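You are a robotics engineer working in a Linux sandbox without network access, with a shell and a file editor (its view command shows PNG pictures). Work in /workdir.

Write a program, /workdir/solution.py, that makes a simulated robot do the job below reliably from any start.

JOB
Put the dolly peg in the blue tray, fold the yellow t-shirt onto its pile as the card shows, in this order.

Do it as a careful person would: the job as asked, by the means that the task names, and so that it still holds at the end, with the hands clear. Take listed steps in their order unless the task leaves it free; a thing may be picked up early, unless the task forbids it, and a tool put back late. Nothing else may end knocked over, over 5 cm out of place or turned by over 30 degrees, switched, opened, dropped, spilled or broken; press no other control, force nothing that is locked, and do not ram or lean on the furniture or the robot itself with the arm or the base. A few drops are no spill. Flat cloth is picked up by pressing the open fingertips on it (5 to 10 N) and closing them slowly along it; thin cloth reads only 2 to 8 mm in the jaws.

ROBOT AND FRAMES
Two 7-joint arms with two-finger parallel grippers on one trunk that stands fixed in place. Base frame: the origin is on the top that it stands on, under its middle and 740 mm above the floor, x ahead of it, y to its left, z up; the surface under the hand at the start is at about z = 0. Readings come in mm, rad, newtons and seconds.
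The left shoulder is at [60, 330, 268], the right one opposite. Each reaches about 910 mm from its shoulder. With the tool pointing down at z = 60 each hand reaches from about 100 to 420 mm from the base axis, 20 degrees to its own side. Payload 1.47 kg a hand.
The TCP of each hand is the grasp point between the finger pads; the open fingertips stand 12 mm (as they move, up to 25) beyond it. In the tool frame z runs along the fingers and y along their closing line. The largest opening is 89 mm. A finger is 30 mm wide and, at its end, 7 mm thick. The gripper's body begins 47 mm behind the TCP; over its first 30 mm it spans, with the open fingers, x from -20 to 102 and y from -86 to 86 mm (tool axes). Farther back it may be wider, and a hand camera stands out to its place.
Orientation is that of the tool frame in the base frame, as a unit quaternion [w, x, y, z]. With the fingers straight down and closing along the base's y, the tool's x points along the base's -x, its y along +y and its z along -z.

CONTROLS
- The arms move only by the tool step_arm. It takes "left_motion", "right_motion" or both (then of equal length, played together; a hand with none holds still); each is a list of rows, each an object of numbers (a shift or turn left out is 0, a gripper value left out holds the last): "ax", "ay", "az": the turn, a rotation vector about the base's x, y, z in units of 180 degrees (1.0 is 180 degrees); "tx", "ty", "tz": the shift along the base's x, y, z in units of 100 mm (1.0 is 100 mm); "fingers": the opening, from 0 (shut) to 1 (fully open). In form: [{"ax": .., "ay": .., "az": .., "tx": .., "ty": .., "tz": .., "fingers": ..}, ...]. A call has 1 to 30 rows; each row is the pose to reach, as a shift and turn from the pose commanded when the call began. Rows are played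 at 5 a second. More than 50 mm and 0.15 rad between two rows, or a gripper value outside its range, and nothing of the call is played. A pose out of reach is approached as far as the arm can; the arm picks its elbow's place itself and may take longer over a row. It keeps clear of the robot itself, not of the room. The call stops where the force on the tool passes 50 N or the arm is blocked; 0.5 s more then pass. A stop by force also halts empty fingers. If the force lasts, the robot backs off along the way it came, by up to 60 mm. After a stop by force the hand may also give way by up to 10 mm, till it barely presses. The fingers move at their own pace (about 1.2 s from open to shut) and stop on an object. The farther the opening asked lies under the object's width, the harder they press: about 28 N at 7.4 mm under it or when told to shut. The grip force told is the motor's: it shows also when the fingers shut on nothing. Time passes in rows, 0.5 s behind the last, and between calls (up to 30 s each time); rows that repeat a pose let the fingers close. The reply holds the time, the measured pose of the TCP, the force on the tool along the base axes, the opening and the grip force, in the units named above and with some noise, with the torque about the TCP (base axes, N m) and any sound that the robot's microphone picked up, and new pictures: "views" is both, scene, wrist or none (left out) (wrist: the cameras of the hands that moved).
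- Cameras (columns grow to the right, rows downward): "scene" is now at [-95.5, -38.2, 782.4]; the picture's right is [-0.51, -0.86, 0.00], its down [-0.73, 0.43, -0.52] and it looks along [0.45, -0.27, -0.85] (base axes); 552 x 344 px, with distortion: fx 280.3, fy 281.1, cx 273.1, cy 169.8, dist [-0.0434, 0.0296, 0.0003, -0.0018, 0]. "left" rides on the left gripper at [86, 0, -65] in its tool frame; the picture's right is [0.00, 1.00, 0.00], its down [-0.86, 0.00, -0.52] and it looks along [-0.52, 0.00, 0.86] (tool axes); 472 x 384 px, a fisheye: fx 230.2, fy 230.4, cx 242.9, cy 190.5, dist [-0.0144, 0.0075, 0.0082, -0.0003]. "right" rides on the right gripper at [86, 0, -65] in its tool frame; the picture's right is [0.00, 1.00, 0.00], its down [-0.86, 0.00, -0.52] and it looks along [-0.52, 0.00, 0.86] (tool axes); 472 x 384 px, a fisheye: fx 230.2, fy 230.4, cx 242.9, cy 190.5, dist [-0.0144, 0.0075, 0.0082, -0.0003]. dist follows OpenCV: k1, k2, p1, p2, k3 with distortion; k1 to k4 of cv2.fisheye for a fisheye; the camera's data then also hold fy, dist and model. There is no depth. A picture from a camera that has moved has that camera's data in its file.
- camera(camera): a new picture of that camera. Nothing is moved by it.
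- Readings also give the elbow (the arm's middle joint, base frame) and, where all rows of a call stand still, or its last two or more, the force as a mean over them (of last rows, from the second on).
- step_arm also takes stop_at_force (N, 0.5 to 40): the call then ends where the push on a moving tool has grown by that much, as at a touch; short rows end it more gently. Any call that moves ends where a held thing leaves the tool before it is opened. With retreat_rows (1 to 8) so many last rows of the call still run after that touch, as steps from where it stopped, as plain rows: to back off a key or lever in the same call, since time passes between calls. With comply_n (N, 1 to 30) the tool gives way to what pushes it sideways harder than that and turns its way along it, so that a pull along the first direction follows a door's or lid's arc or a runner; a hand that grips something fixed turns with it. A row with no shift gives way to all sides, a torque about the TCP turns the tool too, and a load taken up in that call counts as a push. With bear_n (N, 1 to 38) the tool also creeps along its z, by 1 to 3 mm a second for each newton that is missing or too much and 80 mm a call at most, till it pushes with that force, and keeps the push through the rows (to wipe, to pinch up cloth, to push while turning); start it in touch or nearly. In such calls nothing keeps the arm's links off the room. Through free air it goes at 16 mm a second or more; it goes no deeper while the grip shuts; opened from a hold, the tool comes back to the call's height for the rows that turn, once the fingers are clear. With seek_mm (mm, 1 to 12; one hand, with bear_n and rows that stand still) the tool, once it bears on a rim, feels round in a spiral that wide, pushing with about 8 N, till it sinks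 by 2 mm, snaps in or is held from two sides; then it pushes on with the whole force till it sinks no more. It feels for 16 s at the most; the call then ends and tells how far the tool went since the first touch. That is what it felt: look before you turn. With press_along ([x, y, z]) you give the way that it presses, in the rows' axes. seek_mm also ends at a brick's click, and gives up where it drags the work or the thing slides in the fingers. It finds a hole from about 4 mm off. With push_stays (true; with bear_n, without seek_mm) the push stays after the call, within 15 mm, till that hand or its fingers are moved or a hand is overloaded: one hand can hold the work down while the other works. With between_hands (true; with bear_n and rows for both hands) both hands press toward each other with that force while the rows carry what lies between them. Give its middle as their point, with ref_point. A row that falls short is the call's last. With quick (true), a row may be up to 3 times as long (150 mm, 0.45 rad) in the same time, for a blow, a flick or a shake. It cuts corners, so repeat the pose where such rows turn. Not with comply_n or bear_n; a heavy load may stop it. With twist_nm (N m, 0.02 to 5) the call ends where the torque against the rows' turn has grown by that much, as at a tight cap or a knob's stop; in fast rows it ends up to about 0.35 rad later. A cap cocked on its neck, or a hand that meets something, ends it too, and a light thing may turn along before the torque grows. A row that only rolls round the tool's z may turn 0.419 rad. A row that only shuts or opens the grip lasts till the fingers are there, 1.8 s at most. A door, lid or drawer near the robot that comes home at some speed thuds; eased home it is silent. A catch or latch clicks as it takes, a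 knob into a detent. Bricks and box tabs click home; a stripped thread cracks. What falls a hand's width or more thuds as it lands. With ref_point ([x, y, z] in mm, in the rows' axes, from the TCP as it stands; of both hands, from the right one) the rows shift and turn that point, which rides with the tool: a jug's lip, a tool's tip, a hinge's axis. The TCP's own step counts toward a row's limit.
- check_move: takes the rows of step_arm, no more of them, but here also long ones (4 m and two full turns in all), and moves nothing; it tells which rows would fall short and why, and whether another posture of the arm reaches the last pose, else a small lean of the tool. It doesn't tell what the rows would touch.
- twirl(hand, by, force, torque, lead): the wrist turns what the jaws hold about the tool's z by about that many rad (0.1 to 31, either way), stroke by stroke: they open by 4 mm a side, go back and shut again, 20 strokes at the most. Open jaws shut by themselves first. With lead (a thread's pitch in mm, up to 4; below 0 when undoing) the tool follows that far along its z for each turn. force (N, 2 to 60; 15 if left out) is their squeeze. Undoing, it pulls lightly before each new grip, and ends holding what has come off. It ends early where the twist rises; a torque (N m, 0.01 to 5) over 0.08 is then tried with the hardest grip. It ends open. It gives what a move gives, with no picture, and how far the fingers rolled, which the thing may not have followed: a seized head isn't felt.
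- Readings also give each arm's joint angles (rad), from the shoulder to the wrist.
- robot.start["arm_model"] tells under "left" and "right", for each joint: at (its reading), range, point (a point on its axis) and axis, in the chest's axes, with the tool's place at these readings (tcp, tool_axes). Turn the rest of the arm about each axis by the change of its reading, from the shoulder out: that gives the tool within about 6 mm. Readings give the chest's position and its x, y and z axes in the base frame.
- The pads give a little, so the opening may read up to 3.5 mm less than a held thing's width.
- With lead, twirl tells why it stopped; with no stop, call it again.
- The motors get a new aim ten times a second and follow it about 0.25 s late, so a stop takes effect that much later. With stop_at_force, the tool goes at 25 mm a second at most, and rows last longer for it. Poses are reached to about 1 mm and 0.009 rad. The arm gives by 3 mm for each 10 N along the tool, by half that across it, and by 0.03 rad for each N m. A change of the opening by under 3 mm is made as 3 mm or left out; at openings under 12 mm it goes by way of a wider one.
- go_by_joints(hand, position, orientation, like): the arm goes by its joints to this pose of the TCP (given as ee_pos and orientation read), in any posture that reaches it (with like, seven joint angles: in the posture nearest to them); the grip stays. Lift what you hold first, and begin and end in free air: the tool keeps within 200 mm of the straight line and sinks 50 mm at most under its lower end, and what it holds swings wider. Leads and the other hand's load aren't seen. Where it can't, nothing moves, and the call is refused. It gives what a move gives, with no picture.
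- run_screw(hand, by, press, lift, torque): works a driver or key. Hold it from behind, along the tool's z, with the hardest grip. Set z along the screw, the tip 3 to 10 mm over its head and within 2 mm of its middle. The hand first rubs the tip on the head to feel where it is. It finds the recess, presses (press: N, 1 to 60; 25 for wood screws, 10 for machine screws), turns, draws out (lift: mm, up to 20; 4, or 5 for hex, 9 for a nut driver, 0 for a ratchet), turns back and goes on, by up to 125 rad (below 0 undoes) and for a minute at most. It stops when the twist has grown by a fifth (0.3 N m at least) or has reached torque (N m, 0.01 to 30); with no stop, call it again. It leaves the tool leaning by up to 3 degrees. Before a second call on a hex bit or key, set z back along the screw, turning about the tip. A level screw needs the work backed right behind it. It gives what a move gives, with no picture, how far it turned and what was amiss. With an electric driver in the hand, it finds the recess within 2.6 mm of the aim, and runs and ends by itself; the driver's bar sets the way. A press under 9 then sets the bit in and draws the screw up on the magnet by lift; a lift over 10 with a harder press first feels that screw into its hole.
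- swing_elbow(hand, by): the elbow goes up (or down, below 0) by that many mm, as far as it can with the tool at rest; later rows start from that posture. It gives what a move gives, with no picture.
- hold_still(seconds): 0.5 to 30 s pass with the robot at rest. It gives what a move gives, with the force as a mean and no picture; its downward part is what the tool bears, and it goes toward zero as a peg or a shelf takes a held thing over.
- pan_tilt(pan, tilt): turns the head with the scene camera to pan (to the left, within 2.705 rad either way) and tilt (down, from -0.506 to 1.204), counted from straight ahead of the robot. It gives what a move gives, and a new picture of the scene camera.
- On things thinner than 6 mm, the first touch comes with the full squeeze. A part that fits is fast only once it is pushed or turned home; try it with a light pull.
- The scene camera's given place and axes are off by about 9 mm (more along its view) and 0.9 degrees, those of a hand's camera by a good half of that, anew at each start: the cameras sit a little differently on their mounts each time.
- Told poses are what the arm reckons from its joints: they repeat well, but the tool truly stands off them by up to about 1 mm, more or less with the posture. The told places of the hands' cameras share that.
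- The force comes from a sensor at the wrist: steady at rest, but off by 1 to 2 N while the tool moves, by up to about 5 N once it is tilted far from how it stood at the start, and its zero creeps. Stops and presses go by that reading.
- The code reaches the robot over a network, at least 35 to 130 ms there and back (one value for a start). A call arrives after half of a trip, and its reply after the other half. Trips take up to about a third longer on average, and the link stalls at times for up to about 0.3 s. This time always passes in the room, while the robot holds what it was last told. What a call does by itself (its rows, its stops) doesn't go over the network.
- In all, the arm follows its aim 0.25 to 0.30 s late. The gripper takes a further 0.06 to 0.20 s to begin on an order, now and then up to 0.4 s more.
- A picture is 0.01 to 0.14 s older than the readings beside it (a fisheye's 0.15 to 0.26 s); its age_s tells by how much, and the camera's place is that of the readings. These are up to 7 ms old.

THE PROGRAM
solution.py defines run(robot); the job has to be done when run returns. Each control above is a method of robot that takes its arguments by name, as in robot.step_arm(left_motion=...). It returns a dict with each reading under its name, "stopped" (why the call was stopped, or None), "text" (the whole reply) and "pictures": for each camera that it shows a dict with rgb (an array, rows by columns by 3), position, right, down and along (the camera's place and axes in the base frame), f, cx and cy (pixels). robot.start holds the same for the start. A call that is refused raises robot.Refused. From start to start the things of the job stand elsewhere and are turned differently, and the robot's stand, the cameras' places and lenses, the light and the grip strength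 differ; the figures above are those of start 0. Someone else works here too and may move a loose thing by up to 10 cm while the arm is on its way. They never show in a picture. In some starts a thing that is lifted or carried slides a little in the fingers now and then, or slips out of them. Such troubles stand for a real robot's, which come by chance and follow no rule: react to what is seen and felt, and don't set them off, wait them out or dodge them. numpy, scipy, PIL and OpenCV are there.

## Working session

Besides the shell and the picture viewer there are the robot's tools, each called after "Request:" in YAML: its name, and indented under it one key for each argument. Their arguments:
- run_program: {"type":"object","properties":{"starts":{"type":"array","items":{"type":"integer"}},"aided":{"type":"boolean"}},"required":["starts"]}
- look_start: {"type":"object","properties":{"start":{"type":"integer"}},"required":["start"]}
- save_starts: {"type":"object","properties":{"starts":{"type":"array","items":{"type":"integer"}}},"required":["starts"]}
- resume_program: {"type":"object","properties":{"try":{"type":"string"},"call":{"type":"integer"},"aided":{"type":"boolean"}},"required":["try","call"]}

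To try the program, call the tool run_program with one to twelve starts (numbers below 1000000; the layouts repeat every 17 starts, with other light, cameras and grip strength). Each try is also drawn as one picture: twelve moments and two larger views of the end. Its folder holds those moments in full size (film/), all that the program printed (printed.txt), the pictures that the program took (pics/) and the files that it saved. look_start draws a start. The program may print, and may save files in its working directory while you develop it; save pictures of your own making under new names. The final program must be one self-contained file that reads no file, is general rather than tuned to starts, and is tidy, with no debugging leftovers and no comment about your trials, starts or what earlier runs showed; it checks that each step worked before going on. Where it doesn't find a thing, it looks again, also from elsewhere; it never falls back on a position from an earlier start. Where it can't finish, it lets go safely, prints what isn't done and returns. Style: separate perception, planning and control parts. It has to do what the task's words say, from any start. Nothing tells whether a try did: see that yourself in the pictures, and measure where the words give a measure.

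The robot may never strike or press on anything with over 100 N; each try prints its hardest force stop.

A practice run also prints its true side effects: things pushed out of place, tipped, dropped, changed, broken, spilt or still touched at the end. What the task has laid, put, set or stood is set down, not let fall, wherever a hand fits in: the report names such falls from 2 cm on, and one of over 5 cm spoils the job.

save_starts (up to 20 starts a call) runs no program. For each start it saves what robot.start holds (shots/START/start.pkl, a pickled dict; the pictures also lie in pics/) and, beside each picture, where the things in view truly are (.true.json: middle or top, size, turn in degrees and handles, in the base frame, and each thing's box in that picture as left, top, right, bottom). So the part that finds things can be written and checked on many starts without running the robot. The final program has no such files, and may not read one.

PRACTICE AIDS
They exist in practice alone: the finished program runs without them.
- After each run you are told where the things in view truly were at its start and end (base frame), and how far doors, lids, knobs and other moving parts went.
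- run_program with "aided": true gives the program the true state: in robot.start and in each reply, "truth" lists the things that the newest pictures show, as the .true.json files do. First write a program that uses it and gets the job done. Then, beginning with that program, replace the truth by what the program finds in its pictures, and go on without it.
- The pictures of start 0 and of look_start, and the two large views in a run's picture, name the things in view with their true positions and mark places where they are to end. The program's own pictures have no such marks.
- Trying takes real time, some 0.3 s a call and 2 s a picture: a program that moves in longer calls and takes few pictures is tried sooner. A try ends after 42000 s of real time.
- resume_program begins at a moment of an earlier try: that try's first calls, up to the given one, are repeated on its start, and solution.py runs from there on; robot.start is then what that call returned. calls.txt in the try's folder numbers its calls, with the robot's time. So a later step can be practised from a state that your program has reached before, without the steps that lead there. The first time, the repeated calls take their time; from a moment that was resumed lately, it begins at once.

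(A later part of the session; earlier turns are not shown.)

```bash
cd /workdir; cat src/c_plan.py
```

```text
# ================================================================ planning

LEVEL = np.zeros(3)
ROLL_MARGIN = 17       # the wrist can't roll its camera to within this angle of the arm's base


class P:
    ll, rl, parts, force, se, smax = 15, 0, (0.75, 0.52, 0.32, 0), 8, 1.0, 20
    aa, ag, ab, als, ars, ah = 20, 50, 1, 20, 0, 10
    ca, cg, cb, ch, ct, cs, ci, cl, cy, cw, cscoop = 13, 38, 0, 50, 22, 18, 17, 10, 8, 0, True
    bl, br, reach = 4, 23, 805
    mode, fg, fi, fh, fs, fz, fd, fu = 'one', 42, 22, 238, 24, 24, 240, 0
    oz, ob, oo, op, ol = 24, 0, 14, 0, 0
    gg, gb, gt, gc, ge, gs, gp, go = 38, 0, 30, 55, 22, 24, 0, 12


@dataclass(frozen=True)
class Pose:
    """A hand's pose. The hand's camera sits on the side opposite to `yaw`; the jaws close across it."""
    tip: np.ndarray             # the fingertips' lowest point
    yaw: float
    lean: np.ndarray = None     # where the fingers point off the vertical, as a vector in degrees
    gap: float = None           # opening of the jaws; None keeps it
    brink: np.ndarray = None    # for a pinch astride a thick edge: the way from the cloth to the bare bench

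    def __post_init__(self):
        object.__setattr__(self, 'tip', np.array(self.tip, float))
        object.__setattr__(self, 'lean', LEVEL if self.lean is None else self.lean)

    def moved(self, shift, **changes):
        return replace(self, tip=self.tip + shift, **changes)


@dataclass
class Stroke:
    """One handling of the cloth. For each hand: where it pinches, the legs of its way, and how it lets go."""
    grips: dict
    legs: list
    release: dict
    thickness: dict = None      # the least opening that shows all layers to be held
    inward: np.ndarray = None   # which way a pinch is shifted to take more cloth


def view_of(place, yaw, height):
    """A pose from which the hand's camera sees a place in the clear part of its picture."""
    return Pose(place * [1, 1, 0] + (55 - 0.35 * height) * heading(yaw) + height * UP, yaw)


def far_view_of(place, shoulder, aside=0.0):
    """A pose from which the hand's camera looks straight down on a far place."""
    outward = bearing(place - shoulder)
    return Pose(Frame(place, outward).point(-45, aside, 270), outward + 180, 28 * heading(outward))


def plan_workspace(tray):
    """Where the shirt is folded: the middle of its hem, clear of the tray and within reach of both hands."""
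    frame = Frame(np.array([300.0, 176.0, 0.0]), -15)
    return Frame(frame.point(0) + [max(0.0, frame.local(tray.corners)[:, 0].max() + 24), 0, 0], frame.angle)


def edge_grip(edge, outward, gather, yaw, lean=None):
    """One finger just outside the cloth's edge, the other `gather` mm inside it."""
    gap = gather + 6
    return Pose(edge * [1, 1, 0] + outward * (6 - gap / 2) + UP, yaw, lean, gap)


def scoop(edge, outward, gather, yaw, lean=None):
    """An edge grip that takes all layers: the outer finger slides on the bench."""
    return edge_grip(edge, outward, gather, yaw, lean).moved(4 * UP, brink=outward)


def sweep_off(pose, forward, gap=16, length=45):
    """Opens a little and slides on, so that the pinched edge drops flat behind the fingers."""
    steps = ((1, 0), (2, 0), (4, 0), (0.35 * length, 0), (0.7 * length, 0), (length, 2), (length + 3, 25), (0.5 * length, 80))
    return [pose.moved(forward * ahead + UP * up, gap=gap) for ahead, up in steps]


def plan_turn_over(shirt, goal, half):
    """Lifts the shirt by one fold line and lays it face down on `goal`, which also brings that side in."""
    frame = shirt.frame
    span = shirt.shoulder - 24 - P.aa
    grips = {'left': Pose(frame.point(P.aa, half + P.als, 3), frame.angle + 270, P.ab * frame.along, gap=P.ag),
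             'right': Pose(frame.point(shirt.shoulder - 18, half + P.ars, 4), frame.angle + 360, 8 * frame.along, gap=30)}

    def both(left, angle, extra=0.0, tilt=0.0):
        right = left + span * heading(angle) - extra * heading(angle + 90)
        return Pose(left, angle + 270), Pose(right, angle + 360, tilt * heading(angle + 90))

    start, end = grips['left'].tip, goal.point(P.aa, 22 - half)
    peeled = start - 110 * frame.across - 35 * frame.along + 196 * UP
    hanging = end + 380 * goal.across + 335 * UP
    swung = (peeled + hanging) / 2 * [1, 1, 0] + 30 * goal.across + 340 * UP
    turn = [both(peeled, frame.angle + 10), both(swung, (frame.angle + 10 + goal.angle) / 2), both(hanging, goal.angle - 2)]
    lay = [both(end + ahead * goal.across + height * UP, goal.angle, extra, tilt)
           for ahead, height, extra, tilt in ((280, 205, 0, 0), (110, 75, 8, 0), (30, 28, 14, 4), (0, P.ah, 16, 5))]
    legs = [dict(zip(HANDS, map(list, zip(*leg)))) for leg in (turn, lay)]
    left, right = lay[-1]
    release = {'left': sweep_off(left, 0 * UP, 30), 'right': sweep_off(right, -goal.across, 30, 15)}
    return Stroke(grips, legs, release, {'left': 2.9, 'right': 2.5}, frame.along)


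def plan_side(shirt, width):
    """Folds the far side over, by its hem corner and its sleeve tip, to leave a strip of this width."""
    frame = shirt.frame
    grips, arcs = {}, {}
    for hand, edge, gather, slack, height, tilt in (('left', shirt.hem_corner + 15 * frame.along, 16, P.bl, 16, 20),
                                                    ('right', shirt.sleeve_tip - 5 * frame.along, 20, P.br, 22, 12)):
        grips[hand] = edge_grip(edge, frame.across, gather, frame.angle + 180)
        held = replace(grips[hand], gap=None)
        radius = frame.local(edge)[1] - width - slack
        arcs[hand] = [held.moved(-frame.across * radius * (1 - math.cos(part * math.pi))
                                 + UP * (0.75 * radius * math.sin(part * math.pi) + height * part),
                                 lean=tilt * part * frame.across)
                      for part in (0.3, 0.5, 0.7, 0.86, 1.0)]
    release = {hand: sweep_off(arc[-1], -frame.across) for hand, arc in arcs.items()}
    return Stroke(grips, [arcs], release, dict.fromkeys(HANDS, 1.2), -frame.across)


def corner_pose(frame, half, shoulders, hand, ahead, height, forward=0.0):
    """A hand that holds an edge `half` off its middle, leaning clear of the other hand, with its camera on the outside."""
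    if hand == 'left':
        tip = frame.point(ahead, half, height)
        return Pose(tip, min(frame.angle + 270, bearing(tip - shoulders[hand]) + 360 - ROLL_MARGIN), forward * frame.along - P.ll * frame.across)
    tip = frame.point(ahead, -half, height)
    return Pose(tip, max(frame.angle + 85, bearing(tip - shoulders[hand]) + ROLL_MARGIN), forward * frame.along)


def hem_pose(strip, *place, aside=0.0, spread=0.0):
    return corner_pose(strip.frame, strip.width / 2 - P.ci + spread, *place).moved(aside * strip.frame.across)


def plan_hem_lift(strip, shoulders):
    """Raises the hem by its corners and draws the strip back till its collar end is within reach of both hands."""
    grips = {hand: replace(hem_pose(strip, shoulders, hand, P.ca, 1, P.cb), gap=P.cg, brink=-strip.frame.along if P.cscoop and hand == 'left' else None) for hand in HANDS}
    collar = strip.frame.point(strip.length, strip.width / 2)
    back = max(0.0, np.linalg.norm((collar - shoulders['left'])[:2]) - P.reach)
    leg = {hand: [hem_pose(strip, shoulders, hand, ahead, height, spread=P.cw) for ahead, height in ((35 - back / 2, 80), (64 - back, 100))]
           for hand in HANDS}
    return Stroke(grips, [leg], {}, dict.fromkeys(HANDS, 3.0), strip.frame.along)


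def plan_hem_lay(strip, shoulders, collar, length):
    """Lays the raised hem toward the collar end, now at `collar`, to leave a packet of this length."""
    fold = collar - length
    reach = strip.length - length - 20
    way = ((-0.15, 0.78 * reach), (0.2, 0.75 * reach), (0.55, 0.55 * reach), (0.85, P.ch + 20), (1, P.ch))
    leg = {hand: [hem_pose(strip, shoulders, hand, fold + part * reach, height, -P.ct * max(part, 0) * (hand == 'right'),
                           aside=P.cy * max(part, 0), spread=P.cw)
                  for part, height in way] for hand in HANDS}
    return Stroke({}, [leg], {hand: sweep_off(path[-1], strip.frame.along, P.cs, 36) for hand, path in leg.items()})


def plan_stack(packet, pile):
    """Lifts the packet by the middle of its open end and lays it on the pile on its other face."""
    frame, mouth = packet.frame, packet.ends[1]
    grip = scoop(frame.point(mouth), frame.along, P.fg, frame.angle + 90)
    hanging = mouth - P.fg + 14
    turned = nearest_turn(pile.frame.angle + 270, 180)
    lift = [Pose(frame.point(mouth - back, 0, height), grip.yaw) for back, height in ((45, 80), (85, 150), (110, hanging + 20))]
    above = Pose(pile.frame.point(P.ob, 0, pile.top + hanging + 25), turned)
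    carry = [Pose(lift[-1].tip + (above.tip - lift[-1].tip) * [part, part, 1], grip.yaw + (turned - grip.yaw) * part) for part in (0.3, 0.65, 1)]
    end = mouth - P.oo
    lay = [Pose(pile.frame.point(P.ob + part * (end - P.ob), 0, pile.top + height), turned, P.op * part * pile.frame.along)
           for part, height in ((0.03, hanging - 5), (0.16, hanging - 35 + P.ol / 2), (0.5, 0.58 * hanging + P.ol), (0.8, P.oz + 30 + P.ol / 2), (1, P.oz))]
    legs = [{'right': leg} for leg in (lift, carry, lay[:3], lay[3:])]
    return Stroke({'right': grip}, legs, {'right': sweep_off(lay[-1], pile.frame.along, P.fs, 36)}, {'right': 2.5}, -frame.along)


def plan_landing(packet):
    """Where the packet is laid collar side up."""
    return replace(packet, frame=Frame(np.array([530.0, 165.0, 0.0]) - packet.length / 2 * heading(P.fh), P.fh))


def plan_flip(packet, goal, shoulders):
    """Lifts the packet by the corners of its open end, turns it as it hangs and lays it down on its other face."""
    frame = packet.frame
    end = Frame(frame.point(packet.ends[0]), frame.angle)
    last = Frame(goal.frame.point(packet.ends[0]), goal.frame.angle - 180)
    hanging = packet.ends[0] - P.fg + 35

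    def both(way):
        return {hand: [corner_pose(axes, packet.width / 2 - P.fi, shoulders, hand, ahead, height) for axes, ahead, height in way] for hand in HANDS}

    side = end.point(-24, packet.sides[1])
    grips = {'right': scoop(end.point(0, packet.sides[0] + P.fi), end.along, P.fg, both([(end, -15, 0)])['right'][0].yaw),
             'left': scoop(side, end.across, P.fg, min(end.angle + 360, bearing(side - shoulders['left']) + 360 - ROLL_MARGIN))}
    midway = Frame((end.point(-110) + last.point(P.fd)) / 2, (end.angle + last.angle) / 2)
    lift = both([(end, -50, 100), (end, -90, 170), (end, -110, hanging)])
    lift['left'][0] = replace(lift['left'][0], yaw=(lift['left'][0].yaw + grips['left'].yaw) / 2)
    turn = both([(midway, 0, hanging + 5), (last, P.fd + 10, hanging)])
    lay = both([(last, ahead, height) for ahead, height in ((P.fd - 20, hanging - 50), (150, 105), (85, 58), (45, P.fz + 8), (20, P.fz))])
    lay['left'] = [replace(pose, yaw=pose.yaw + (last.angle + 270 - P.fu - pose.yaw) * part * bool(P.fu)) for pose, part in zip(lay['left'], (0.1, 0.4, 0.7, 0.9, 1))]
    release = {'right': sweep_off(lay['right'][-1], -last.along, P.fs, 36), 'left': sweep_off(lay['left'][-1], heading(last.angle + 180 - P.fu), P.fs, 36)}
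    return Stroke(grips, [lift, turn, lay], release, dict.fromkeys(HANDS, 2.5), -end.along)


def plan_drag(packet, pile):
    """Takes the packet by the middle of one edge and draws it, nearly flat, along the bench and up onto the pile.

    It follows the hand like a trailer, about a point a little behind its middle, so the way is planned for that point.
    """
    first, last = (nearest_turn(box.frame.angle + 90, 0) for box in (packet, pile))
    half, behind = packet.width / 2, 85
    grip = scoop(packet.middle + half * heading(first), heading(first), P.gg, first + 270)
    ends = [packet.middle - behind * heading(first), pile.middle - behind * heading(last)]
    span = np.linalg.norm(ends[1] - ends[0])
    axle = CubicHermiteSpline([0, 1], ends, [span * heading(first), 1.25 * span * heading(last)])
    way = []
    for part in np.linspace(0, 1, 15)[1:]:
        angle = bearing(axle(part, 1))
        way.append(Pose(axle(part) + (behind + half - P.go) * heading(angle), angle + 270, P.gp * heading(angle)))
    covered = np.cumsum([0] + [np.linalg.norm(after.tip - before.tip) for before, after in zip(way, way[1:])])
    fronts = [pose.tip + np.outer([-1, 0, 1], 105 * heading(pose.yaw)) for pose in way]
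    meets = covered[np.argmax([pile.distance(front).min() < 25 for front in fronts])]
    heights = np.interp(covered, [meets - 80, meets, min(meets + 110, covered[-1] - 70), covered[-1]], [P.gt, pile.top + P.gc, pile.top + P.gc, pile.top + P.ge])
    way = [pose.moved(height * UP) for pose, height in zip(way, heights)]
    cuts = np.searchsorted(covered, [meets - 80, meets + 10, meets + 100])
    legs = [{'right': list(leg)} for leg in np.split(np.array(way), cuts) if len(leg)]
    return Stroke({'right': grip}, legs, {'right': sweep_off(way[-1], heading(last), P.gs, 32)}, {'right': 2.9}, -heading(first))
```

```bash
cd /workdir; cat src/d_control.py src/e_job.py
```

```text
# ================================================================ control

FINGER_REACH = 24      # the nearly shut fingertips stand this far beyond the TCP
FULL_GAP = 89
CALL_ROWS = 13
WRIST_REACH = 633      # farthest that the wrist is sent from the shoulder
WRIST_ROOM = 350       # nearest that a raised wrist is sent to it


class Arm:
    """Kinematics of one arm, in the bench frame."""

    def __init__(self, start, hand):
        model, chest = start['arm_model'][hand], np.array(start['chest position'])
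        self.rest = np.array(model['at'])
        self.limits = np.array(model['range'])
        self.points = to_bench(np.array(model['point']) + chest)
        self.axes = to_bench(model['axis'])
        self.tcp = to_bench(np.array(model['tcp']) + chest)
        self.tool = BENCH.inv() * Rotation.from_matrix(np.array(model['tool_axes']).T)
        self.shoulder = np.append(self.points[0, :2], chest[2])

    def forward(self, joints):
        """TCP, tool rotation and the joints' points and axes at these joint angles."""
        turns = Rotation.from_rotvec(self.axes * (joints - self.rest)[:, None]).as_matrix()
        turn, shift, points, axes = np.eye(3), np.zeros(3), [], []
        for point, axis, own in zip(self.points, self.axes, turns):
            points.append(turn @ point + shift)
            axes.append(turn @ axis)
            shift = shift + turn @ (point - own @ point)
            turn = turn @ own
        return turn @ self.tcp + shift, Rotation.from_matrix(turn) * self.tool, np.array(points), np.array(axes)

    def posture(self, tcp, rotation):
        """Joint angles for a tool frame, with the elbow up."""
        joints = np.array([0.0, 0.2, 0.0, 2.0, 0.0, 0.9, 0.0])
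        here = bearing(self.forward(joints)[0] - self.shoulder)
        joints[0] = math.radians(nearest_turn(bearing(tcp - self.shoulder) - here, 0))
        left_over = (self.forward(joints)[1].inv() * rotation).as_rotvec()[2]
        joints[6] = np.clip(left_over, *self.limits[6])
        free = np.arange(7) != 2
        for _ in range(25):
            place, turn, points, axes = self.forward(joints)
            error = np.r_[(tcp - place) / 300, (rotation * turn.inv()).as_rotvec()]
            jacobian = np.vstack([np.cross(axes, place - points).T / 300, axes.T])[:, free]
            change = np.linalg.solve(jacobian.T @ jacobian + 1e-3 * np.eye(6), jacobian.T @ error)
            joints[free] += change / max(1.0, np.abs(change).max() / 0.4)
            if np.abs(change).max() < 1e-3:
                break
        joints[6] = nearest_turn(joints[6], 0, 2 * math.pi)
        return np.clip(joints, *self.limits.T)

    def frame(self, pose):
        """TCP and rotation for a pose, leaned outward as the reach demands, or inward to keep the elbow off the wall."""
        upright = Rotation.from_euler('yz', [180, pose.yaw], degrees=True)
        wanted = Rotation.from_rotvec(np.radians(np.cross(pose.lean, UP))) * upright
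        outward = np.cross(heading(bearing(pose.tip - self.shoulder)), UP)
        extra = 0
        for _ in range(70):
            rotation = Rotation.from_rotvec(math.radians(extra) * outward) * wanted
            x, y, z = rotation.as_matrix().T
            tcp = pose.tip - FINGER_REACH * z + UP * (15 * abs(x[2]) + 7 * abs(y[2]))
            wrist = tcp - 247 * z - self.shoulder
            radial = wrist - z * (wrist @ z)
            if np.linalg.norm(wrist - 76 * radial / np.linalg.norm(radial)) > WRIST_REACH:
                extra += 1
            elif np.linalg.norm(wrist[:2]) < min(WRIST_ROOM, WRIST_ROOM - 60 + 0.6 * pose.tip[2]):
                extra -= 1
            else:
                break
        return tcp, rotation


class Rig:
    """Moves the hands and takes pictures."""

    def __init__(self, robot):
        self.robot = robot
        self.reading = robot.start
        self.arms = {hand: Arm(robot.start, hand) for hand in HANDS}
        self.poses = {}

    def width(self, hand):
        return self.reading[hand + '_width']

    def tip(self, hand):
        tcp, rotation = tool_frame(self.reading, hand)
        return tcp + rotation.apply([0, 0, FINGER_REACH])

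    def _call(self, control, **arguments):
        try:
            self.reading = control(**arguments)
        except self.robot.Refused as refusal:
            raise Trouble(f'a move was refused ({refusal})')
        if self.reading['stopped'] and 'left the tool' not in self.reading['stopped']:    # the jaws' width tells of losses
            raise Stopped(f'a move was stopped ({self.reading["stopped"]})')

    def _rows(self, hand, track):
        here, turned = tool_frame(self.reading, hand)
        rows = []
        for tcp, rotation, gap in track:
            shift = BENCH.apply(tcp - here) / 100
            turn = BENCH.apply((rotation * turned.inv()).as_rotvec()) / math.pi
            rows.append(dict(zip(('tx', 'ty', 'tz', 'ax', 'ay', 'az'), map(float, (*shift, *turn)))))
            if gap is not None:
                rows[-1]['fingers'] = float(gap) / FULL_GAP
        return rows

    def _play(self, tracks, **options):
        """Plays, for each hand, a list of (tcp, rotation, gap)."""
        motions = {hand + '_motion': self._rows(hand, track) for hand, track in tracks.items()}
        self._call(self.robot.step_arm, **motions, **options)

    def _follow(self, tracks):
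        """Plays long tracks in several calls, and goes on from where a call ends early."""
        done, count, early = 0, len(next(iter(tracks.values()))), 0
        size = math.ceil(count / math.ceil(count / CALL_ROWS))
        while done < count:
            part = {hand: track[done:done + size] for hand, track in tracks.items()}
            self._play(part)
            misses = np.max([[np.linalg.norm(row[0] - tool_frame(self.reading, hand)[0]) for row in track]
                             for hand, track in part.items()], axis=0)
            if misses[-1] < 10:
                done += len(misses)
            elif early < 3:
                done, early = done + int(np.argmin(misses)) + (misses.min() < 4), early + 1
            else:
                raise Trouble('a hand could not follow its way')

    def move(self, paths, step=40.0):
        """Takes the hands together through their lists of poses, `step` mm to a row at most."""
        frames = {hand: [tool_frame(self.reading, hand)] + [self.arms[hand].frame(pose) for pose in path]
                  for hand, path in paths.items()}
        tracks = {hand: [] for hand in paths}
        for leg in range(len(next(iter(paths.values())))):
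            changes = {hand: (frame[leg + 1][0] - frame[leg][0], (frame[leg + 1][1] * frame[leg][1].inv()).as_rotvec())
                       for hand, frame in frames.items()}
            rows = max(math.ceil(max(np.linalg.norm(shift) / step, np.linalg.norm(turn) / 0.13, 1))
                       for shift, turn in changes.values())
            for hand, (shift, turn) in changes.items():
                tcp, rotation = frames[hand][leg]
                tracks[hand] += [(tcp + shift * part, Rotation.from_rotvec(turn * part) * rotation, paths[hand][leg].gap)
                                 for part in np.arange(1, rows + 1) / rows]
        self._follow(tracks)
        self.poses.update({hand: path[-1] for hand, path in paths.items()})

    def lower(self, hand, by):
        """Lets a hand down slowly, till it touches."""
        tcp, rotation = tool_frame(self.reading, hand)
        with suppress(Stopped):
            self._play({hand: [(tcp - depth * UP, rotation, None) for depth in np.linspace(0, by, 7)[1:]]}, stop_at_force=3)

    def travel(self, hand, pose):
        """Takes an empty hand through free air to a pose, in a posture with the elbow up."""
        tcp, rotation = self.arms[hand].frame(pose)
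        x, y, z, w = (BENCH * rotation).as_quat().tolist()
        self._call(self.robot.go_by_joints, hand=hand, position=BENCH.apply(tcp).tolist(), orientation=[w, x, y, z],
                   like=self.arms[hand].posture(tcp, rotation).tolist())
        self.poses[hand] = pose

    def withdraw(self, hand):
        """Raises a hand straight up, clear of all things on the bench."""
        tcp, rotation = tool_frame(self.reading, hand)
        if tcp[2] < 130:
            self._follow({hand: [(tcp + rise * UP, rotation, None) for rise in (20, 50, 90)]})

    def photograph(self, hand='right'):
        self._call(self.robot.hold_still, seconds=0.5)
        return self.robot.camera(camera=hand)['pictures'][hand]

    def set_gaps(self, gaps):
        self._play({hand: [(*tool_frame(self.reading, hand), gap)] for hand, gap in gaps.items()})

    def _press(self, tracks):
        self._play(tracks, bear_n=P.force, press_along=[0, 0, -1])

    def _closing_line(self, hand, brink):
        line = tool_frame(self.reading, hand)[1].apply([0, 1, 0])
        return line * np.sign(line @ brink)

    def _thickness_under(self, hand, brink):
        """The height of the cloth that the inner fingertip presses on."""
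        corner = 15 * abs(tool_frame(self.reading, hand)[1].apply([1, 0, 0])[2])
        return self.tip(hand)[2] - self._closing_line(hand, brink)[2] * self.width(hand) / 2 - corner - 1

    def _astride(self, hand, brink, step, gap):
        """TCP and rotation that keep, at this opening, one fingertip on the bench and the other `step` mm higher."""
        tcp, rotation = tool_frame(self.reading, hand)
        if brink is None:
            return tcp, rotation
        line = self._closing_line(hand, brink)
        tilt = min(math.atan2(step, max(gap, 13) + 7), math.radians(P.smax)) + math.asin(line[2])
        turn = Rotation.from_rotvec(np.clip(tilt, -0.145, 0.145) * np.cross(UP, heading(bearing(line))))
        pivot = self.tip(hand) - line * gap / 2 * (self.width(hand) < gap + 3)
        return pivot + turn.apply(tcp - pivot), turn * rotation

    def pinch(self, poses):
        """Presses the open fingertips on the cloth and shuts them along it, step by step."""
        self.move({hand: [pose.moved(35 * UP), pose.moved(3 * UP)] for hand, pose in poses.items()}, step=45)
        self._press({hand: [(*tool_frame(self.reading, hand), pose.gap)] * 4 for hand, pose in poses.items()})
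        steps = {hand: self._thickness_under(hand, pose.brink) + P.se for hand, pose in poses.items() if pose.brink is not None}
        for part in (1,) * (0 if not steps else 1 + (max(steps.values()) > 6.5)) + (P.parts if steps else (0.7, 0.4, 0)):
            gaps = {hand: max(13, part * pose.gap) if part else 0 for hand, pose in poses.items()}
            self._press({hand: [(*self._astride(hand, pose.brink, steps.get(hand), gaps[hand]), gaps[hand])]
                         for hand, pose in poses.items()})
        if max(map(self.width, poses)) > 12:
            self.set_gaps(dict.fromkeys(poses, 0))


# ================================================================ the job

PARKED = Pose((200, 480, 250), 180)
BENCH_MIDDLE = np.array([475.0, 95.0, 0.0])
OVERVIEWS = [view_of(BENCH_MIDDLE + [aside, 12, 0], 270, height) for aside, height in ((0, 320), (200, 280), (-200, 280))]


class Job:
    def __init__(self, robot):
        self.rig = Rig(robot)
        self.shoulders = {hand: arm.shoulder for hand, arm in self.rig.arms.items()}
        self.mount = np.zeros(6)

    def picture(self):
        return Picture(self.rig.photograph(), self.mount)

    def look(self, pose):
        self.rig.travel('right', pose)
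        if self.rig.width('right') < FULL_GAP - 5:
            self.rig.set_gaps({'right': FULL_GAP})
        return self.picture()

    def search(self, finder, poses):
        """Looks from one pose after another till the finder has what it wants."""
        for pose in poses:
            try:
                return finder(self.look(pose))
            except NotSeen as failure:
                last = failure
        raise last

    def search_around(self, finder, place, yaw, height):
        return self.search(finder, [view_of(place, yaw, height), view_of(place, yaw - 20, height + 70),
                                    view_of(place, 180, height + 70)])

    def calibrate(self):
        self.rig.travel('left', PARKED)
        middle = self.search(lambda picture: centre_of(spread_outline(TopView(picture, CLOTH_TOP))), OVERVIEWS)
        pictures = [self.look(view_of(middle + [aside, out, 0], yaw, height))
                    for aside, out, yaw, height in ((0, 0, 270, 330), (0, 20, 190, 220), (0, 60, 110, 300), (200, 20, 270, 280))]
        self.mount = fit_mount(pictures)

    # ---------------------------------------------------------------- the peg

    def pick_peg(self, peg):
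        rig = self.rig
        for _ in range(4):
            grip = Pose(peg.middle + UP * (peg.top - 13), nearest_turn(peg.frame.angle, 240, 180))
            before, peg = peg, find_peg(self.look(grip.moved(120 * UP)), peg.top - 8)
            if np.linalg.norm(peg.middle - before.middle) < 12:
                break
        grip = Pose(peg.middle + UP * (peg.top - 13), nearest_turn(peg.frame.angle, grip.yaw, 180), gap=49)
        rig.move({'right': [grip.moved(70 * UP), grip.moved(40 * UP), grip.moved(15 * UP), grip]}, step=20)
        rig.set_gaps({'right': 0})
        rig.move({'right': [grip.moved(42 * UP, gap=None)]})
        return self.holds_peg()

    def holds_peg(self):
        return 9 < self.rig.width('right') < 22

    def place_peg(self, tray):
        rig = self.rig
        for _ in range(3):
            yaw = nearest_turn(tray.frame.angle, 265, 180)
            low = Pose(tray.middle + 50 * UP, yaw)
            rig.move({'right': [low, low.moved(20 * heading(yaw) + 60 * UP)]})
            if not self.holds_peg():
                return
            before, tray = tray, find_tray(self.picture())
            if np.linalg.norm(tray.middle - before.middle) < 15:
                break
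        place = Pose(tray.middle + 9 * UP, nearest_turn(tray.frame.angle, yaw, 180))
        rig.move({'right': [place.moved(45 * UP), place.moved(26 * UP)]}, step=20)
        if not self.holds_peg():
            return
        rig.lower('right', 26)
        rig.set_gaps({'right': 40})
        rig.move({'right': [place.moved(80 * UP)]})

    def peg_is_stowed(self):
        picture = self.look(view_of(self.tray.middle, 270, 170))
        self.tray = find_tray(picture)
        return self.tray.distance(find_peg(picture, 12).corners).max() < 3

    def stow_peg(self):
        for _ in range(5):
            self.tray = self.search(find_tray, OVERVIEWS)
            with suppress(NotSeen, Stopped):
                peg = self.search(find_peg, OVERVIEWS)
                if self.tray.distance(peg.middle) < 40 and self.peg_is_stowed():
                    return
                if self.pick_peg(peg):
                    self.place_peg(self.tray)
                    if self.peg_is_stowed():
                        return
            self.rig.withdraw('right')
        raise Trouble('the peg is not in the tray')

    # ---------------------------------------------------------------- the shirt

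    def find_pile(self, near=None):
        rough = self.search(lambda picture: find_printed(picture, 35, near)[0], OVERVIEWS[1:] + OVERVIEWS[:1]).middle
        pictures = [self.look(far_view_of(rough, self.shoulders['right'], aside)) for aside in (130, 0)]
        top = height_of(pictures, [find_printed(picture, 35, rough)[1] for picture in pictures], 35)
        return replace(find_printed(pictures[-1], top - 3, rough)[0], top=top + 5)

    def take(self, stroke):
        rig = self.rig
        for hand in ('right', 'left'):
            if hand in stroke.grips:
                rig.travel(hand, stroke.grips[hand].moved(110 * UP))
        grips, weak = dict(stroke.grips), list(stroke.grips)
        for attempt in range(3):
            if attempt:
                rig.move({hand: [grip.moved(4 * UP, gap=None)] for hand, grip in grips.items()})
                rig.set_gaps({hand: grips[hand].gap for hand in weak})
                grips.update({hand: grips[hand].moved(4 * stroke.inward, gap=grips[hand].gap + 10) for hand in weak})
            rig.pinch({hand: grips[hand] for hand in weak})
            rig.move({hand: [grip.moved(24 * UP, gap=None)] for hand, grip in grips.items()})
            weak = [hand for hand in grips if rig.width(hand) < stroke.thickness[hand]]
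            if not weak:
                break

    def perform(self, stroke):
        rig = self.rig
        if stroke.grips:
            self.take(stroke)
        for leg in stroke.legs:
            rig.move(leg)
        if stroke.release:
            rig.move(stroke.release)
            if 'left' in stroke.release:
                rig.travel('left', PARKED)

    def turn_over(self):
        half = self.pile.width / 2 + 2
        shirt = self.search(lambda picture: find_shirt(picture, half), OVERVIEWS)
        goal = plan_workspace(self.tray)
        self.perform(plan_turn_over(shirt, goal, half))
        return Box(goal, shirt.length, 2 * half, 6)

    def fold_side(self, strip):
        middle = strip.frame.point(strip.length / 2, 75)
        shirt = self.search_around(lambda picture: find_half_folded(picture, strip, self.pile), middle, strip.frame.angle + 270, 290)
        self.perform(plan_side(shirt, strip.width))
        return replace(strip, frame=Frame(shirt.frame.point(0, strip.width / 2 + 6), shirt.frame.angle))

    def fold_hem(self, expected):
        strip = self.search_around(lambda picture: find_folded(picture, expected, self.pile), expected.middle, expected.frame.angle + 270, 250)
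        lift = plan_hem_lift(strip, self.shoulders)
        self.perform(lift)
        collar = min(strip.length, strip.frame.local(lift.legs[-1]['left'][-1].tip)[0] + strip.length - 52)
        length = self.pile.length + P.cl
        self.perform(plan_hem_lay(strip, self.shoulders, collar, length))
        return Box(Frame(strip.frame.point(collar - length), strip.frame.angle), length, strip.width + 12, 14)

    def flip(self, expected):
        packet = self.search_around(lambda picture: find_packet(picture, expected, self.pile), expected.middle, expected.frame.angle + 270, 170)
        goal = plan_landing(packet)
        self.perform(plan_flip(packet, goal, self.shoulders))
        return goal

    def stack(self, expected):
        self.pile = self.find_pile(self.pile.middle)
        if P.mode == 'one':
            packet = self.search_around(lambda picture: find_packet(picture, expected, self.pile), expected.middle, expected.frame.angle + 270, 170)
            self.perform(plan_stack(packet, self.pile))
        else:
            packet = self.search_around(lambda picture: find_folded(picture, expected, self.pile), expected.middle, 250, 170)
            self.perform(plan_drag(packet, self.pile))
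        picture = self.look(far_view_of(self.pile.middle, self.shoulders['right']))
        return find_printed(picture, self.pile.top + 15, self.pile.middle)

    def run(self):
        self.calibrate()
        self.stow_peg()
        self.pile = self.find_pile()
        packet = self.fold_hem(self.fold_side(self.turn_over()))
        self.stack(packet if P.mode == 'one' else self.flip(packet))


def run(robot):
    try:
        Job(robot).run()
    except Trouble as trouble:
        print('Not done:', trouble)
```

```bash
cd /workdir; cat src/a_head.py src/b_percept.py
```

```text
"""Put the dolly peg in the blue tray, then fold the yellow t-shirt onto its pile.

All places are in the bench frame (mm): x runs along the bench from the tray toward the pile,
y toward the bench's free edge, z up from its top. Angles are in degrees about z.
"""
import math
from contextlib import suppress
from dataclasses import dataclass, replace

import cv2
import numpy as np
from scipy.interpolate import CubicHermiteSpline
from scipy.ndimage import gaussian_filter1d
from scipy.optimize import least_squares
from scipy.spatial import cKDTree
from scipy.spatial.transform import Rotation

BENCH = Rotation.from_euler('z', -45, degrees=True)   # turns bench axes into base axes
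UP = np.array([0.0, 0.0, 1.0])
HANDS = ('left', 'right')


class Trouble(Exception):
    """A step could not be done."""


class NotSeen(Trouble):
    """A thing could not be made out in a picture."""


class Stopped(Trouble):
    """The robot ended a move early."""


def heading(angle):
    return np.array([math.cos(math.radians(angle)), math.sin(math.radians(angle)), 0.0])


def bearing(vector):
    return math.degrees(math.atan2(vector[1], vector[0]))


def nearest_turn(angle, near, period=360):
    """The angle, plus whole periods, that is closest to `near`."""
    return near + (angle - near + period / 2) % period - period / 2


def to_bench(vector):
    return BENCH.inv().apply(np.asarray(vector, float))


def tool_frame(reading, hand):
    """Place and rotation of a hand's TCP in the bench frame."""
    w, x, y, z = reading[hand + '_orientation']
    return to_bench(reading[hand + '_ee_pos']), BENCH.inv() * Rotation.from_quat([x, y, z, w])


@dataclass(frozen=True)
class Frame:
    """Axes on the bench top: `along` at the given angle, `across` to the left of it."""
    origin: np.ndarray
    angle: float

    @property
    def along(self):
        return heading(self.angle)

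    @property
    def across(self):
        return heading(self.angle + 90)

    def point(self, along, across=0.0, z=0.0):
        return self.origin * [1, 1, 0] + along * self.along + across * self.across + z * UP

    def local(self, points):
        """(along, across) coordinates of bench points."""
        offset = np.asarray(points)[..., :2] - self.origin[:2]
        return np.stack([offset @ self.along[:2], offset @ self.across[:2]], -1)


@dataclass(frozen=True)
class Box:
    """A rectangular thing. Its frame stands in the middle of one short edge and points along it."""
    frame: Frame
    length: float
    width: float
    top: float = 0.0

    @property
    def middle(self):
        return self.frame.point(self.length / 2)

    @property
    def corners(self):
        return np.array([self.frame.point(along * self.length, across * self.width)
                         for along, across in ((0, -0.5), (1, -0.5), (1, 0.5), (0, 0.5))])

    def distance(self, points):
        """How far bench points lie outside the rectangle (below 0: inside)."""
        excess = np.abs(self.frame.local(points) - [self.length / 2, 0]) - [self.length / 2, self.width / 2]
        return np.linalg.norm(np.maximum(excess, 0), axis=-1) + np.minimum(excess.max(-1), 0)


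@dataclass(frozen=True)
class Packet(Box):
    """The folded shirt. Its frame stands in the middle of the folded edge."""
    ends: tuple = ()     # how far its open end reaches near the right corner and in the middle
    sides: tuple = ()    # the offsets of its right and left sides near the open end


@dataclass(frozen=True)
class Shirt:
    """The spread shirt. Its frame stands in the middle of the hem and points to the collar."""
    frame: Frame
    length: float
    width: float
    shoulder: float      # how far from the hem the shoulder lies, at the line where the side is folded


@dataclass(frozen=True)
class HalfFolded:
    """The shirt with one side folded in. Its frame stands at the hem end of that fold and runs along it."""
    frame: Frame
    hem_corner: np.ndarray
    sleeve_tip: np.ndarray


# ================================================================ perception

MAP_ORIGIN = np.array([-50.0, -250.0])    # the top views cover the bench at 1 mm to a pixel
MAP_SIZE = (1250, 700)
MOUNT_ERROR = np.array([5, 5, 5, 0.01, 0.01, 0.01])    # how far a camera may sit off its told place (mm, rad)
CLOTH_TOP = 2.0


def disc(radius):
    return cv2.getStructuringElement(cv2.MORPH_ELLIPSE, (2 * radius + 1,) * 2)


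def grown(mask, by):
    return cv2.dilate(mask.astype(np.uint8), disc(by)) > 0


def opened(mask, by):
    return cv2.morphologyEx(mask.astype(np.uint8), cv2.MORPH_OPEN, disc(by)) > 0


def closed(mask, by):
    return cv2.morphologyEx(mask.astype(np.uint8), cv2.MORPH_CLOSE, disc(by)) > 0


def area(outline):
    return cv2.contourArea(outline.astype(np.float32))


def centre_of(outline):
    moments = cv2.moments(outline.astype(np.float32))
    return np.array([moments['m10'], moments['m01'], 0]) / moments['m00']


def normals_of(outline):
    tangents = np.roll(outline, -4, 0) - np.roll(outline, 4, 0)
    return tangents[:, ::-1] * [-1, 1] / (np.linalg.norm(tangents, axis=1, keepdims=True) + 1e-9)


class Picture:
    """A picture of a hand's fisheye camera; `mount` corrects the camera's told place and axes."""

    def __init__(self, shot, mount):
        self.shot = shot
        told = to_bench([shot['right'], shot['down'], shot['along']])
        self.position = to_bench(shot['position']) + mount[:3] @ told
        self.axes = Rotation.from_rotvec(mount[3:]).as_matrix() @ told

    def rays(self, points, z):
        """Directions, in the camera's axes, to these points at the height z."""
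        return (np.insert(points[..., :2], 2, z, axis=-1) - self.position) @ self.axes.T

    def ground(self, rays, z):
        """Where rays meet the height z."""
        ways = rays @ self.axes
        return self.position[:2] + ways[..., :2] * (z - self.position[2]) / ways[..., 2:]

    def colours(self, points, z):
        """Colours of the points at the height z; black where they are out of view."""
        rays, shot = self.rays(points, z), self.shot
        off_axis = np.hypot(rays[..., 0], rays[..., 1]) + 1e-9
        angle = np.arctan2(off_axis, rays[..., 2])
        scale = angle * np.polyval([*shot['dist'][::-1], 1], angle ** 2) / off_axis
        columns = np.where(angle < 1.02, shot['f'] * rays[..., 0] * scale + shot['cx'], -9)
        rows = shot['fy'] * rays[..., 1] * scale + shot['cy']
        smooth = cv2.GaussianBlur(shot['rgb'].astype(np.float32), (0, 0), 0.6)
        return cv2.remap(smooth, columns.astype(np.float32), rows.astype(np.float32), cv2.INTER_LINEAR)


class TopView:
    """A picture laid out on the plane at the height z, and sorted by colour."""

    def __init__(self, picture, z):
        self.picture, self.z = picture, z
        grid = np.stack(np.meshgrid(*map(np.arange, MAP_SIZE)), -1) + MAP_ORIGIN
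        colours = picture.colours(grid, z) + 1
        red, green, blue = colours.transpose(2, 0, 1)
        teal = (green > 1.12 * red) & (blue > 0.85 * green) & (blue < 1.1 * green) & (green > 50)
        if teal.sum() < 3000:
            raise NotSeen('the bench is not in view')
        bench = np.median(colours[teal], axis=0)
        red, green, blue = (colours / bench).transpose(2, 0, 1)
        self.lit = colours.max(-1) > 0.42 * bench[1]
        self.yellowness = (green - blue) / (green + blue) * self.lit
        self.warmth = (red - green) / (red + green) * self.lit
        self.bench = self.lit & (np.abs(self.yellowness) < 0.07) & (np.abs(self.warmth) < 0.06)
        self.cool = blue > 0.85 * red
        self.yellow = opened((self.yellowness > 0.3) & (self.warmth > 0.1), 3)
        self.cloth = grown(self.yellow, 5) & (self.yellowness > 0.16)

    @staticmethod
    def outlines(mask, least):
        """Outlines of the mask's patches with at least this area, the largest first."""
        contours = cv2.findContours(mask.astype(np.uint8), cv2.RETR_EXTERNAL, cv2.CHAIN_APPROX_NONE)[0]
        return [gaussian_filter1d(contour[:, 0] + MAP_ORIGIN, 1.5, axis=0, mode='wrap')
                for contour in sorted(contours, key=cv2.contourArea, reverse=True) if cv2.contourArea(contour) >= least]

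    @staticmethod
    def region(outline):
        mask = np.zeros(MAP_SIZE[::-1], np.uint8)
        return cv2.fillPoly(mask, [np.rint(outline[:, :2] - MAP_ORIGIN).astype(np.int32)], 1) > 0

    @staticmethod
    def at(mask, points):
        cells = np.clip(np.rint(points[..., :2] - MAP_ORIGIN).astype(int), 0, np.array(MAP_SIZE) - 1)
        return mask[cells[..., 1], cells[..., 0]]

    def hull(self, points):
        """The convex outline round these points."""
        return self.outlines(self.region(cv2.convexHull(points[:, :2].astype(np.float32))[:, 0]), 0)[0]

    def hidden_by(self, box):
        """The part of the view that a box covers."""
        lid = self.picture.ground(self.picture.rays(box.corners, box.top), self.z)
        return grown(self.region(self.hull(np.vstack([lid, box.corners[:, :2]]))), 8)

    def cloth_near(self, place, least, pile=None):
        """Outline of the piece of yellow cloth that is nearest to a place."""
        mask = self.cloth if pile is None else opened(self.cloth & ~self.hidden_by(pile), 3)
        pieces = self.outlines(mask, least)
        if not pieces:
            raise NotSeen('no yellow cloth is in view')
        return min(pieces, key=lambda piece: np.linalg.norm((centre_of(piece) - place)[:2]))

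    def free_edges(self, outline):
        """Which of an outline's points border on something that is seen, so that they are true edges."""
        return self.at(self.lit, outline + 9 * normals_of(outline))

    def whole(self, outline, name):
        if self.free_edges(outline).mean() < 0.95:
            raise NotSeen(f'the {name} is partly hidden')
        return outline

    def print_in(self, outline):
        """Middle of the print on a piece of cloth, or None if it shows none."""
        inside = ~grown(~self.region(outline), 6)
        rows, columns = np.nonzero(opened(inside & self.lit & ~self.bench & (self.yellowness < 0.12), 4))
        return np.array([*(MAP_ORIGIN + [columns.mean(), rows.mean()]), 0]) if len(rows) > 800 else None


def fit_mount(pictures):
    """The camera's mounting error that brings several pictures of the spread shirt into line."""
    rays = []
    for picture in pictures:
        view = TopView(picture, CLOTH_TOP)
        outline = spread_outline(view)
        rays.append(picture.rays(outline[view.at(view.bench, outline + 9 * normals_of(outline))], CLOTH_TOP))

    def misfit(scaled):
        first, *others = [Picture(picture.shot, scaled * MOUNT_ERROR).ground(seen, CLOTH_TOP)
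                          for picture, seen in zip(pictures, rays)]
        points = np.vstack(others)[::3]
        nearest = cKDTree(first).query(points)[1]
        gaps = np.sum((points - first[nearest]) * normals_of(first)[nearest], axis=1)
        return np.r_[np.arcsinh(gaps) / 3, scaled]

    return least_squares(misfit, np.zeros(6), max_nfev=40).x * MOUNT_ERROR


def height_of(pictures, points, z):
    """The true height of a spot that two pictures show at these points of the plane z."""
    gaps = [np.subtract(*[picture.ground(picture.rays(point, z), level) for picture, point in zip(pictures, points)])
            for level in (z, z + 1)]
    slope = gaps[1] - gaps[0]
    return z - gaps[0] @ slope / (slope @ slope)


def fit_edge(along, across):
    """Offset and slope of the straight line through most of these points."""
    if len(along) < 25:
        raise NotSeen('an edge of the cloth is missing')
    return least_squares(lambda line: line[0] + line[1] * along - across, [np.median(across), 0], loss='soft_l1').x


def side_line(frame, outline, side, start, end):
    """The outline's left (1) or right (-1) edge between two stations, as offset and slope in the frame."""
    along, across = frame.local(outline).T
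    chosen = (along > start) & (along < end) & (side * normals_of(outline) @ frame.across[:2] > 0.7)
    return fit_edge(along[chosen], across[chosen])


def end_station(frame, outline, side, low, high):
    """Where the outline's front (1) or rear (-1) end lies, between two offsets across the frame."""
    along, across = frame.local(outline).T
    chosen = (across > low) & (across < high) & (side * normals_of(outline) @ frame.along[:2] > 0.5)
    if chosen.sum() < 5:
        raise NotSeen('an end of the cloth is missing')
    return float(np.median(along[chosen]))


def fit_box(outline, angle, top=0.0, straight=(0.1, 0.85)):
    """The rectangle that fits an outline which points roughly at this angle; its sides are straight in the given part."""
    frame = Frame(centre_of(outline), angle)
    for _ in range(3):
        along = frame.local(outline)[:, 0]
        stations = along.min() + np.ptp(along) * np.array(straight)
        left, right = (side_line(frame, outline, side, *stations) for side in (1, -1))
        width = left[0] - right[0] + (left[1] - right[1]) * stations.mean()
        frame = Frame(frame.point(0, (left[0] + right[0]) / 2), frame.angle + math.degrees((left[1] + right[1]) / 2))
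    rear = end_station(frame, outline, -1, -0.4 * width, 0.4 * width)
    return Box(Frame(frame.point(rear), frame.angle), frame.local(outline)[:, 0].max() - rear, width, top)


def enclosing_box(outline, top):
    (x, y), sides, angle = cv2.minAreaRect(outline.astype(np.float32))
    angle += 90 * (sides[1] > sides[0])
    return Box(Frame(np.array([x, y, 0]) - max(sides) / 2 * heading(angle), angle), max(sides), min(sides), top)


def find_tray(picture):
    view = TopView(picture, 22)
    for outline in view.outlines(opened(closed((view.yellowness < -0.11) & (view.warmth < 0.03), 4), 5), 7000):
        tray = enclosing_box(outline, 30)
        if 120 < tray.length < 200 and 80 < tray.width < 140:
            return tray
    raise NotSeen('the blue tray is not in view')


def find_peg(picture, z=8.0):
    """The patch of bare wood that has the shape of a dolly peg and lies on the bench, in the tray or on cloth."""
    view = TopView(picture, z)
    pegs = []
    for outline in view.outlines(opened(closed((view.warmth > 0.12) & ~view.cloth, 3), 3), 700):
        peg = enclosing_box(outline, z + 8)
        if (85 < peg.length < 115 and 9 < peg.width < 34 and area(outline) > 0.6 * peg.length * peg.width
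                and np.median(view.warmth[view.region(outline)]) > 0.19
                and view.at(view.cool | view.cloth, outline + 10 * normals_of(outline)).mean() > 0.8):
            pegs.append(peg)
    if not pegs:
        raise NotSeen('the dolly peg is not in view')
    return min(pegs, key=lambda peg: abs(peg.length - 100) + abs(peg.width - 16))


def spread_outline(view):
    pieces = view.outlines(view.cloth, 30000)
    if not pieces:
        raise NotSeen('the spread shirt is not in view')
    return pieces[0]


def find_shirt(picture, fold_line):
    """The spread shirt, face up."""
    view = TopView(picture, CLOTH_TOP)
    outline = view.whole(spread_outline(view), 'shirt')
    mark = view.print_in(outline)
    if mark is None:
        raise NotSeen('the shirt shows no print')
    body = fit_box(outline, bearing(mark - centre_of(outline)), straight=(0.05, 0.5))
    return Shirt(body.frame, body.length, body.width, end_station(body.frame, outline, 1, fold_line, fold_line + 24))


def find_printed(picture, z, near=None):
    """A folded shirt that lies collar side up at the height z, and the middle of its print."""
    view = TopView(picture, z)
    hulls = [hull for hull in map(view.hull, view.outlines(view.cloth, 15000)) if area(hull) < 70000]
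    pieces = [(piece, mark) for piece, mark in zip(hulls, map(view.print_in, hulls)) if mark is not None]
    if not pieces:
        raise NotSeen('the pile is not in view')
    piece, mark = pieces[0] if near is None else min(pieces, key=lambda found: np.linalg.norm(found[1] - near))
    return fit_box(piece, bearing(centre_of(piece) - mark), z), mark


def find_half_folded(picture, expected, pile):
    """The shirt, face down with one side folded in, where it lies about as the box `expected`."""
    view = TopView(picture, CLOTH_TOP + 2)
    outline = view.whole(view.cloth_near(expected.middle, 50000, pile), 'shirt')
    offset, slope = side_line(expected.frame, outline, -1, 40, expected.length - 70)
    frame = Frame(expected.frame.point(0, offset), expected.frame.angle + math.degrees(slope))
    along, across = frame.local(outline).T
    hem = end_station(frame, outline, -1, 20, expected.width)
    offset, slope = side_line(frame, outline, 1, hem + 15, hem + 120)
    far = offset + slope * hem
    corner = frame.point(end_station(frame, outline, -1, far - 50, far - 10), far)
    tip = np.argmax(across)
    return HalfFolded(Frame(frame.point(hem), frame.angle), corner, frame.point(along[tip], across[tip]))


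def find_folded(picture, expected, pile):
    """The shirt, folded to a rectangle that lies about as the box `expected`."""
    view = TopView(picture, expected.top)
    outline = view.whole(view.cloth_near(expected.middle, 20000, pile), 'shirt')
    return fit_box(view.hull(outline) if expected.length < 300 else outline, expected.frame.angle, expected.top)


def find_packet(picture, expected, pile):
    """The folded shirt, with the outer bounds of its layers at the open end."""
    view = TopView(picture, expected.top)
    outline = view.whole(view.cloth_near(expected.middle, 20000, pile), 'shirt')
    box = fit_box(view.hull(outline), expected.frame.angle, expected.top)
    along, across = box.frame.local(outline).T
    near_end = across[np.abs(along - box.length + 45) < 15]
    sides = near_end.min(), near_end.max()
    return Packet(box.frame, box.length, box.width, box.top, tuple(along[np.abs(across - offset) < 16].max() for offset in (sides[0] + 20, 0)), sides)
```

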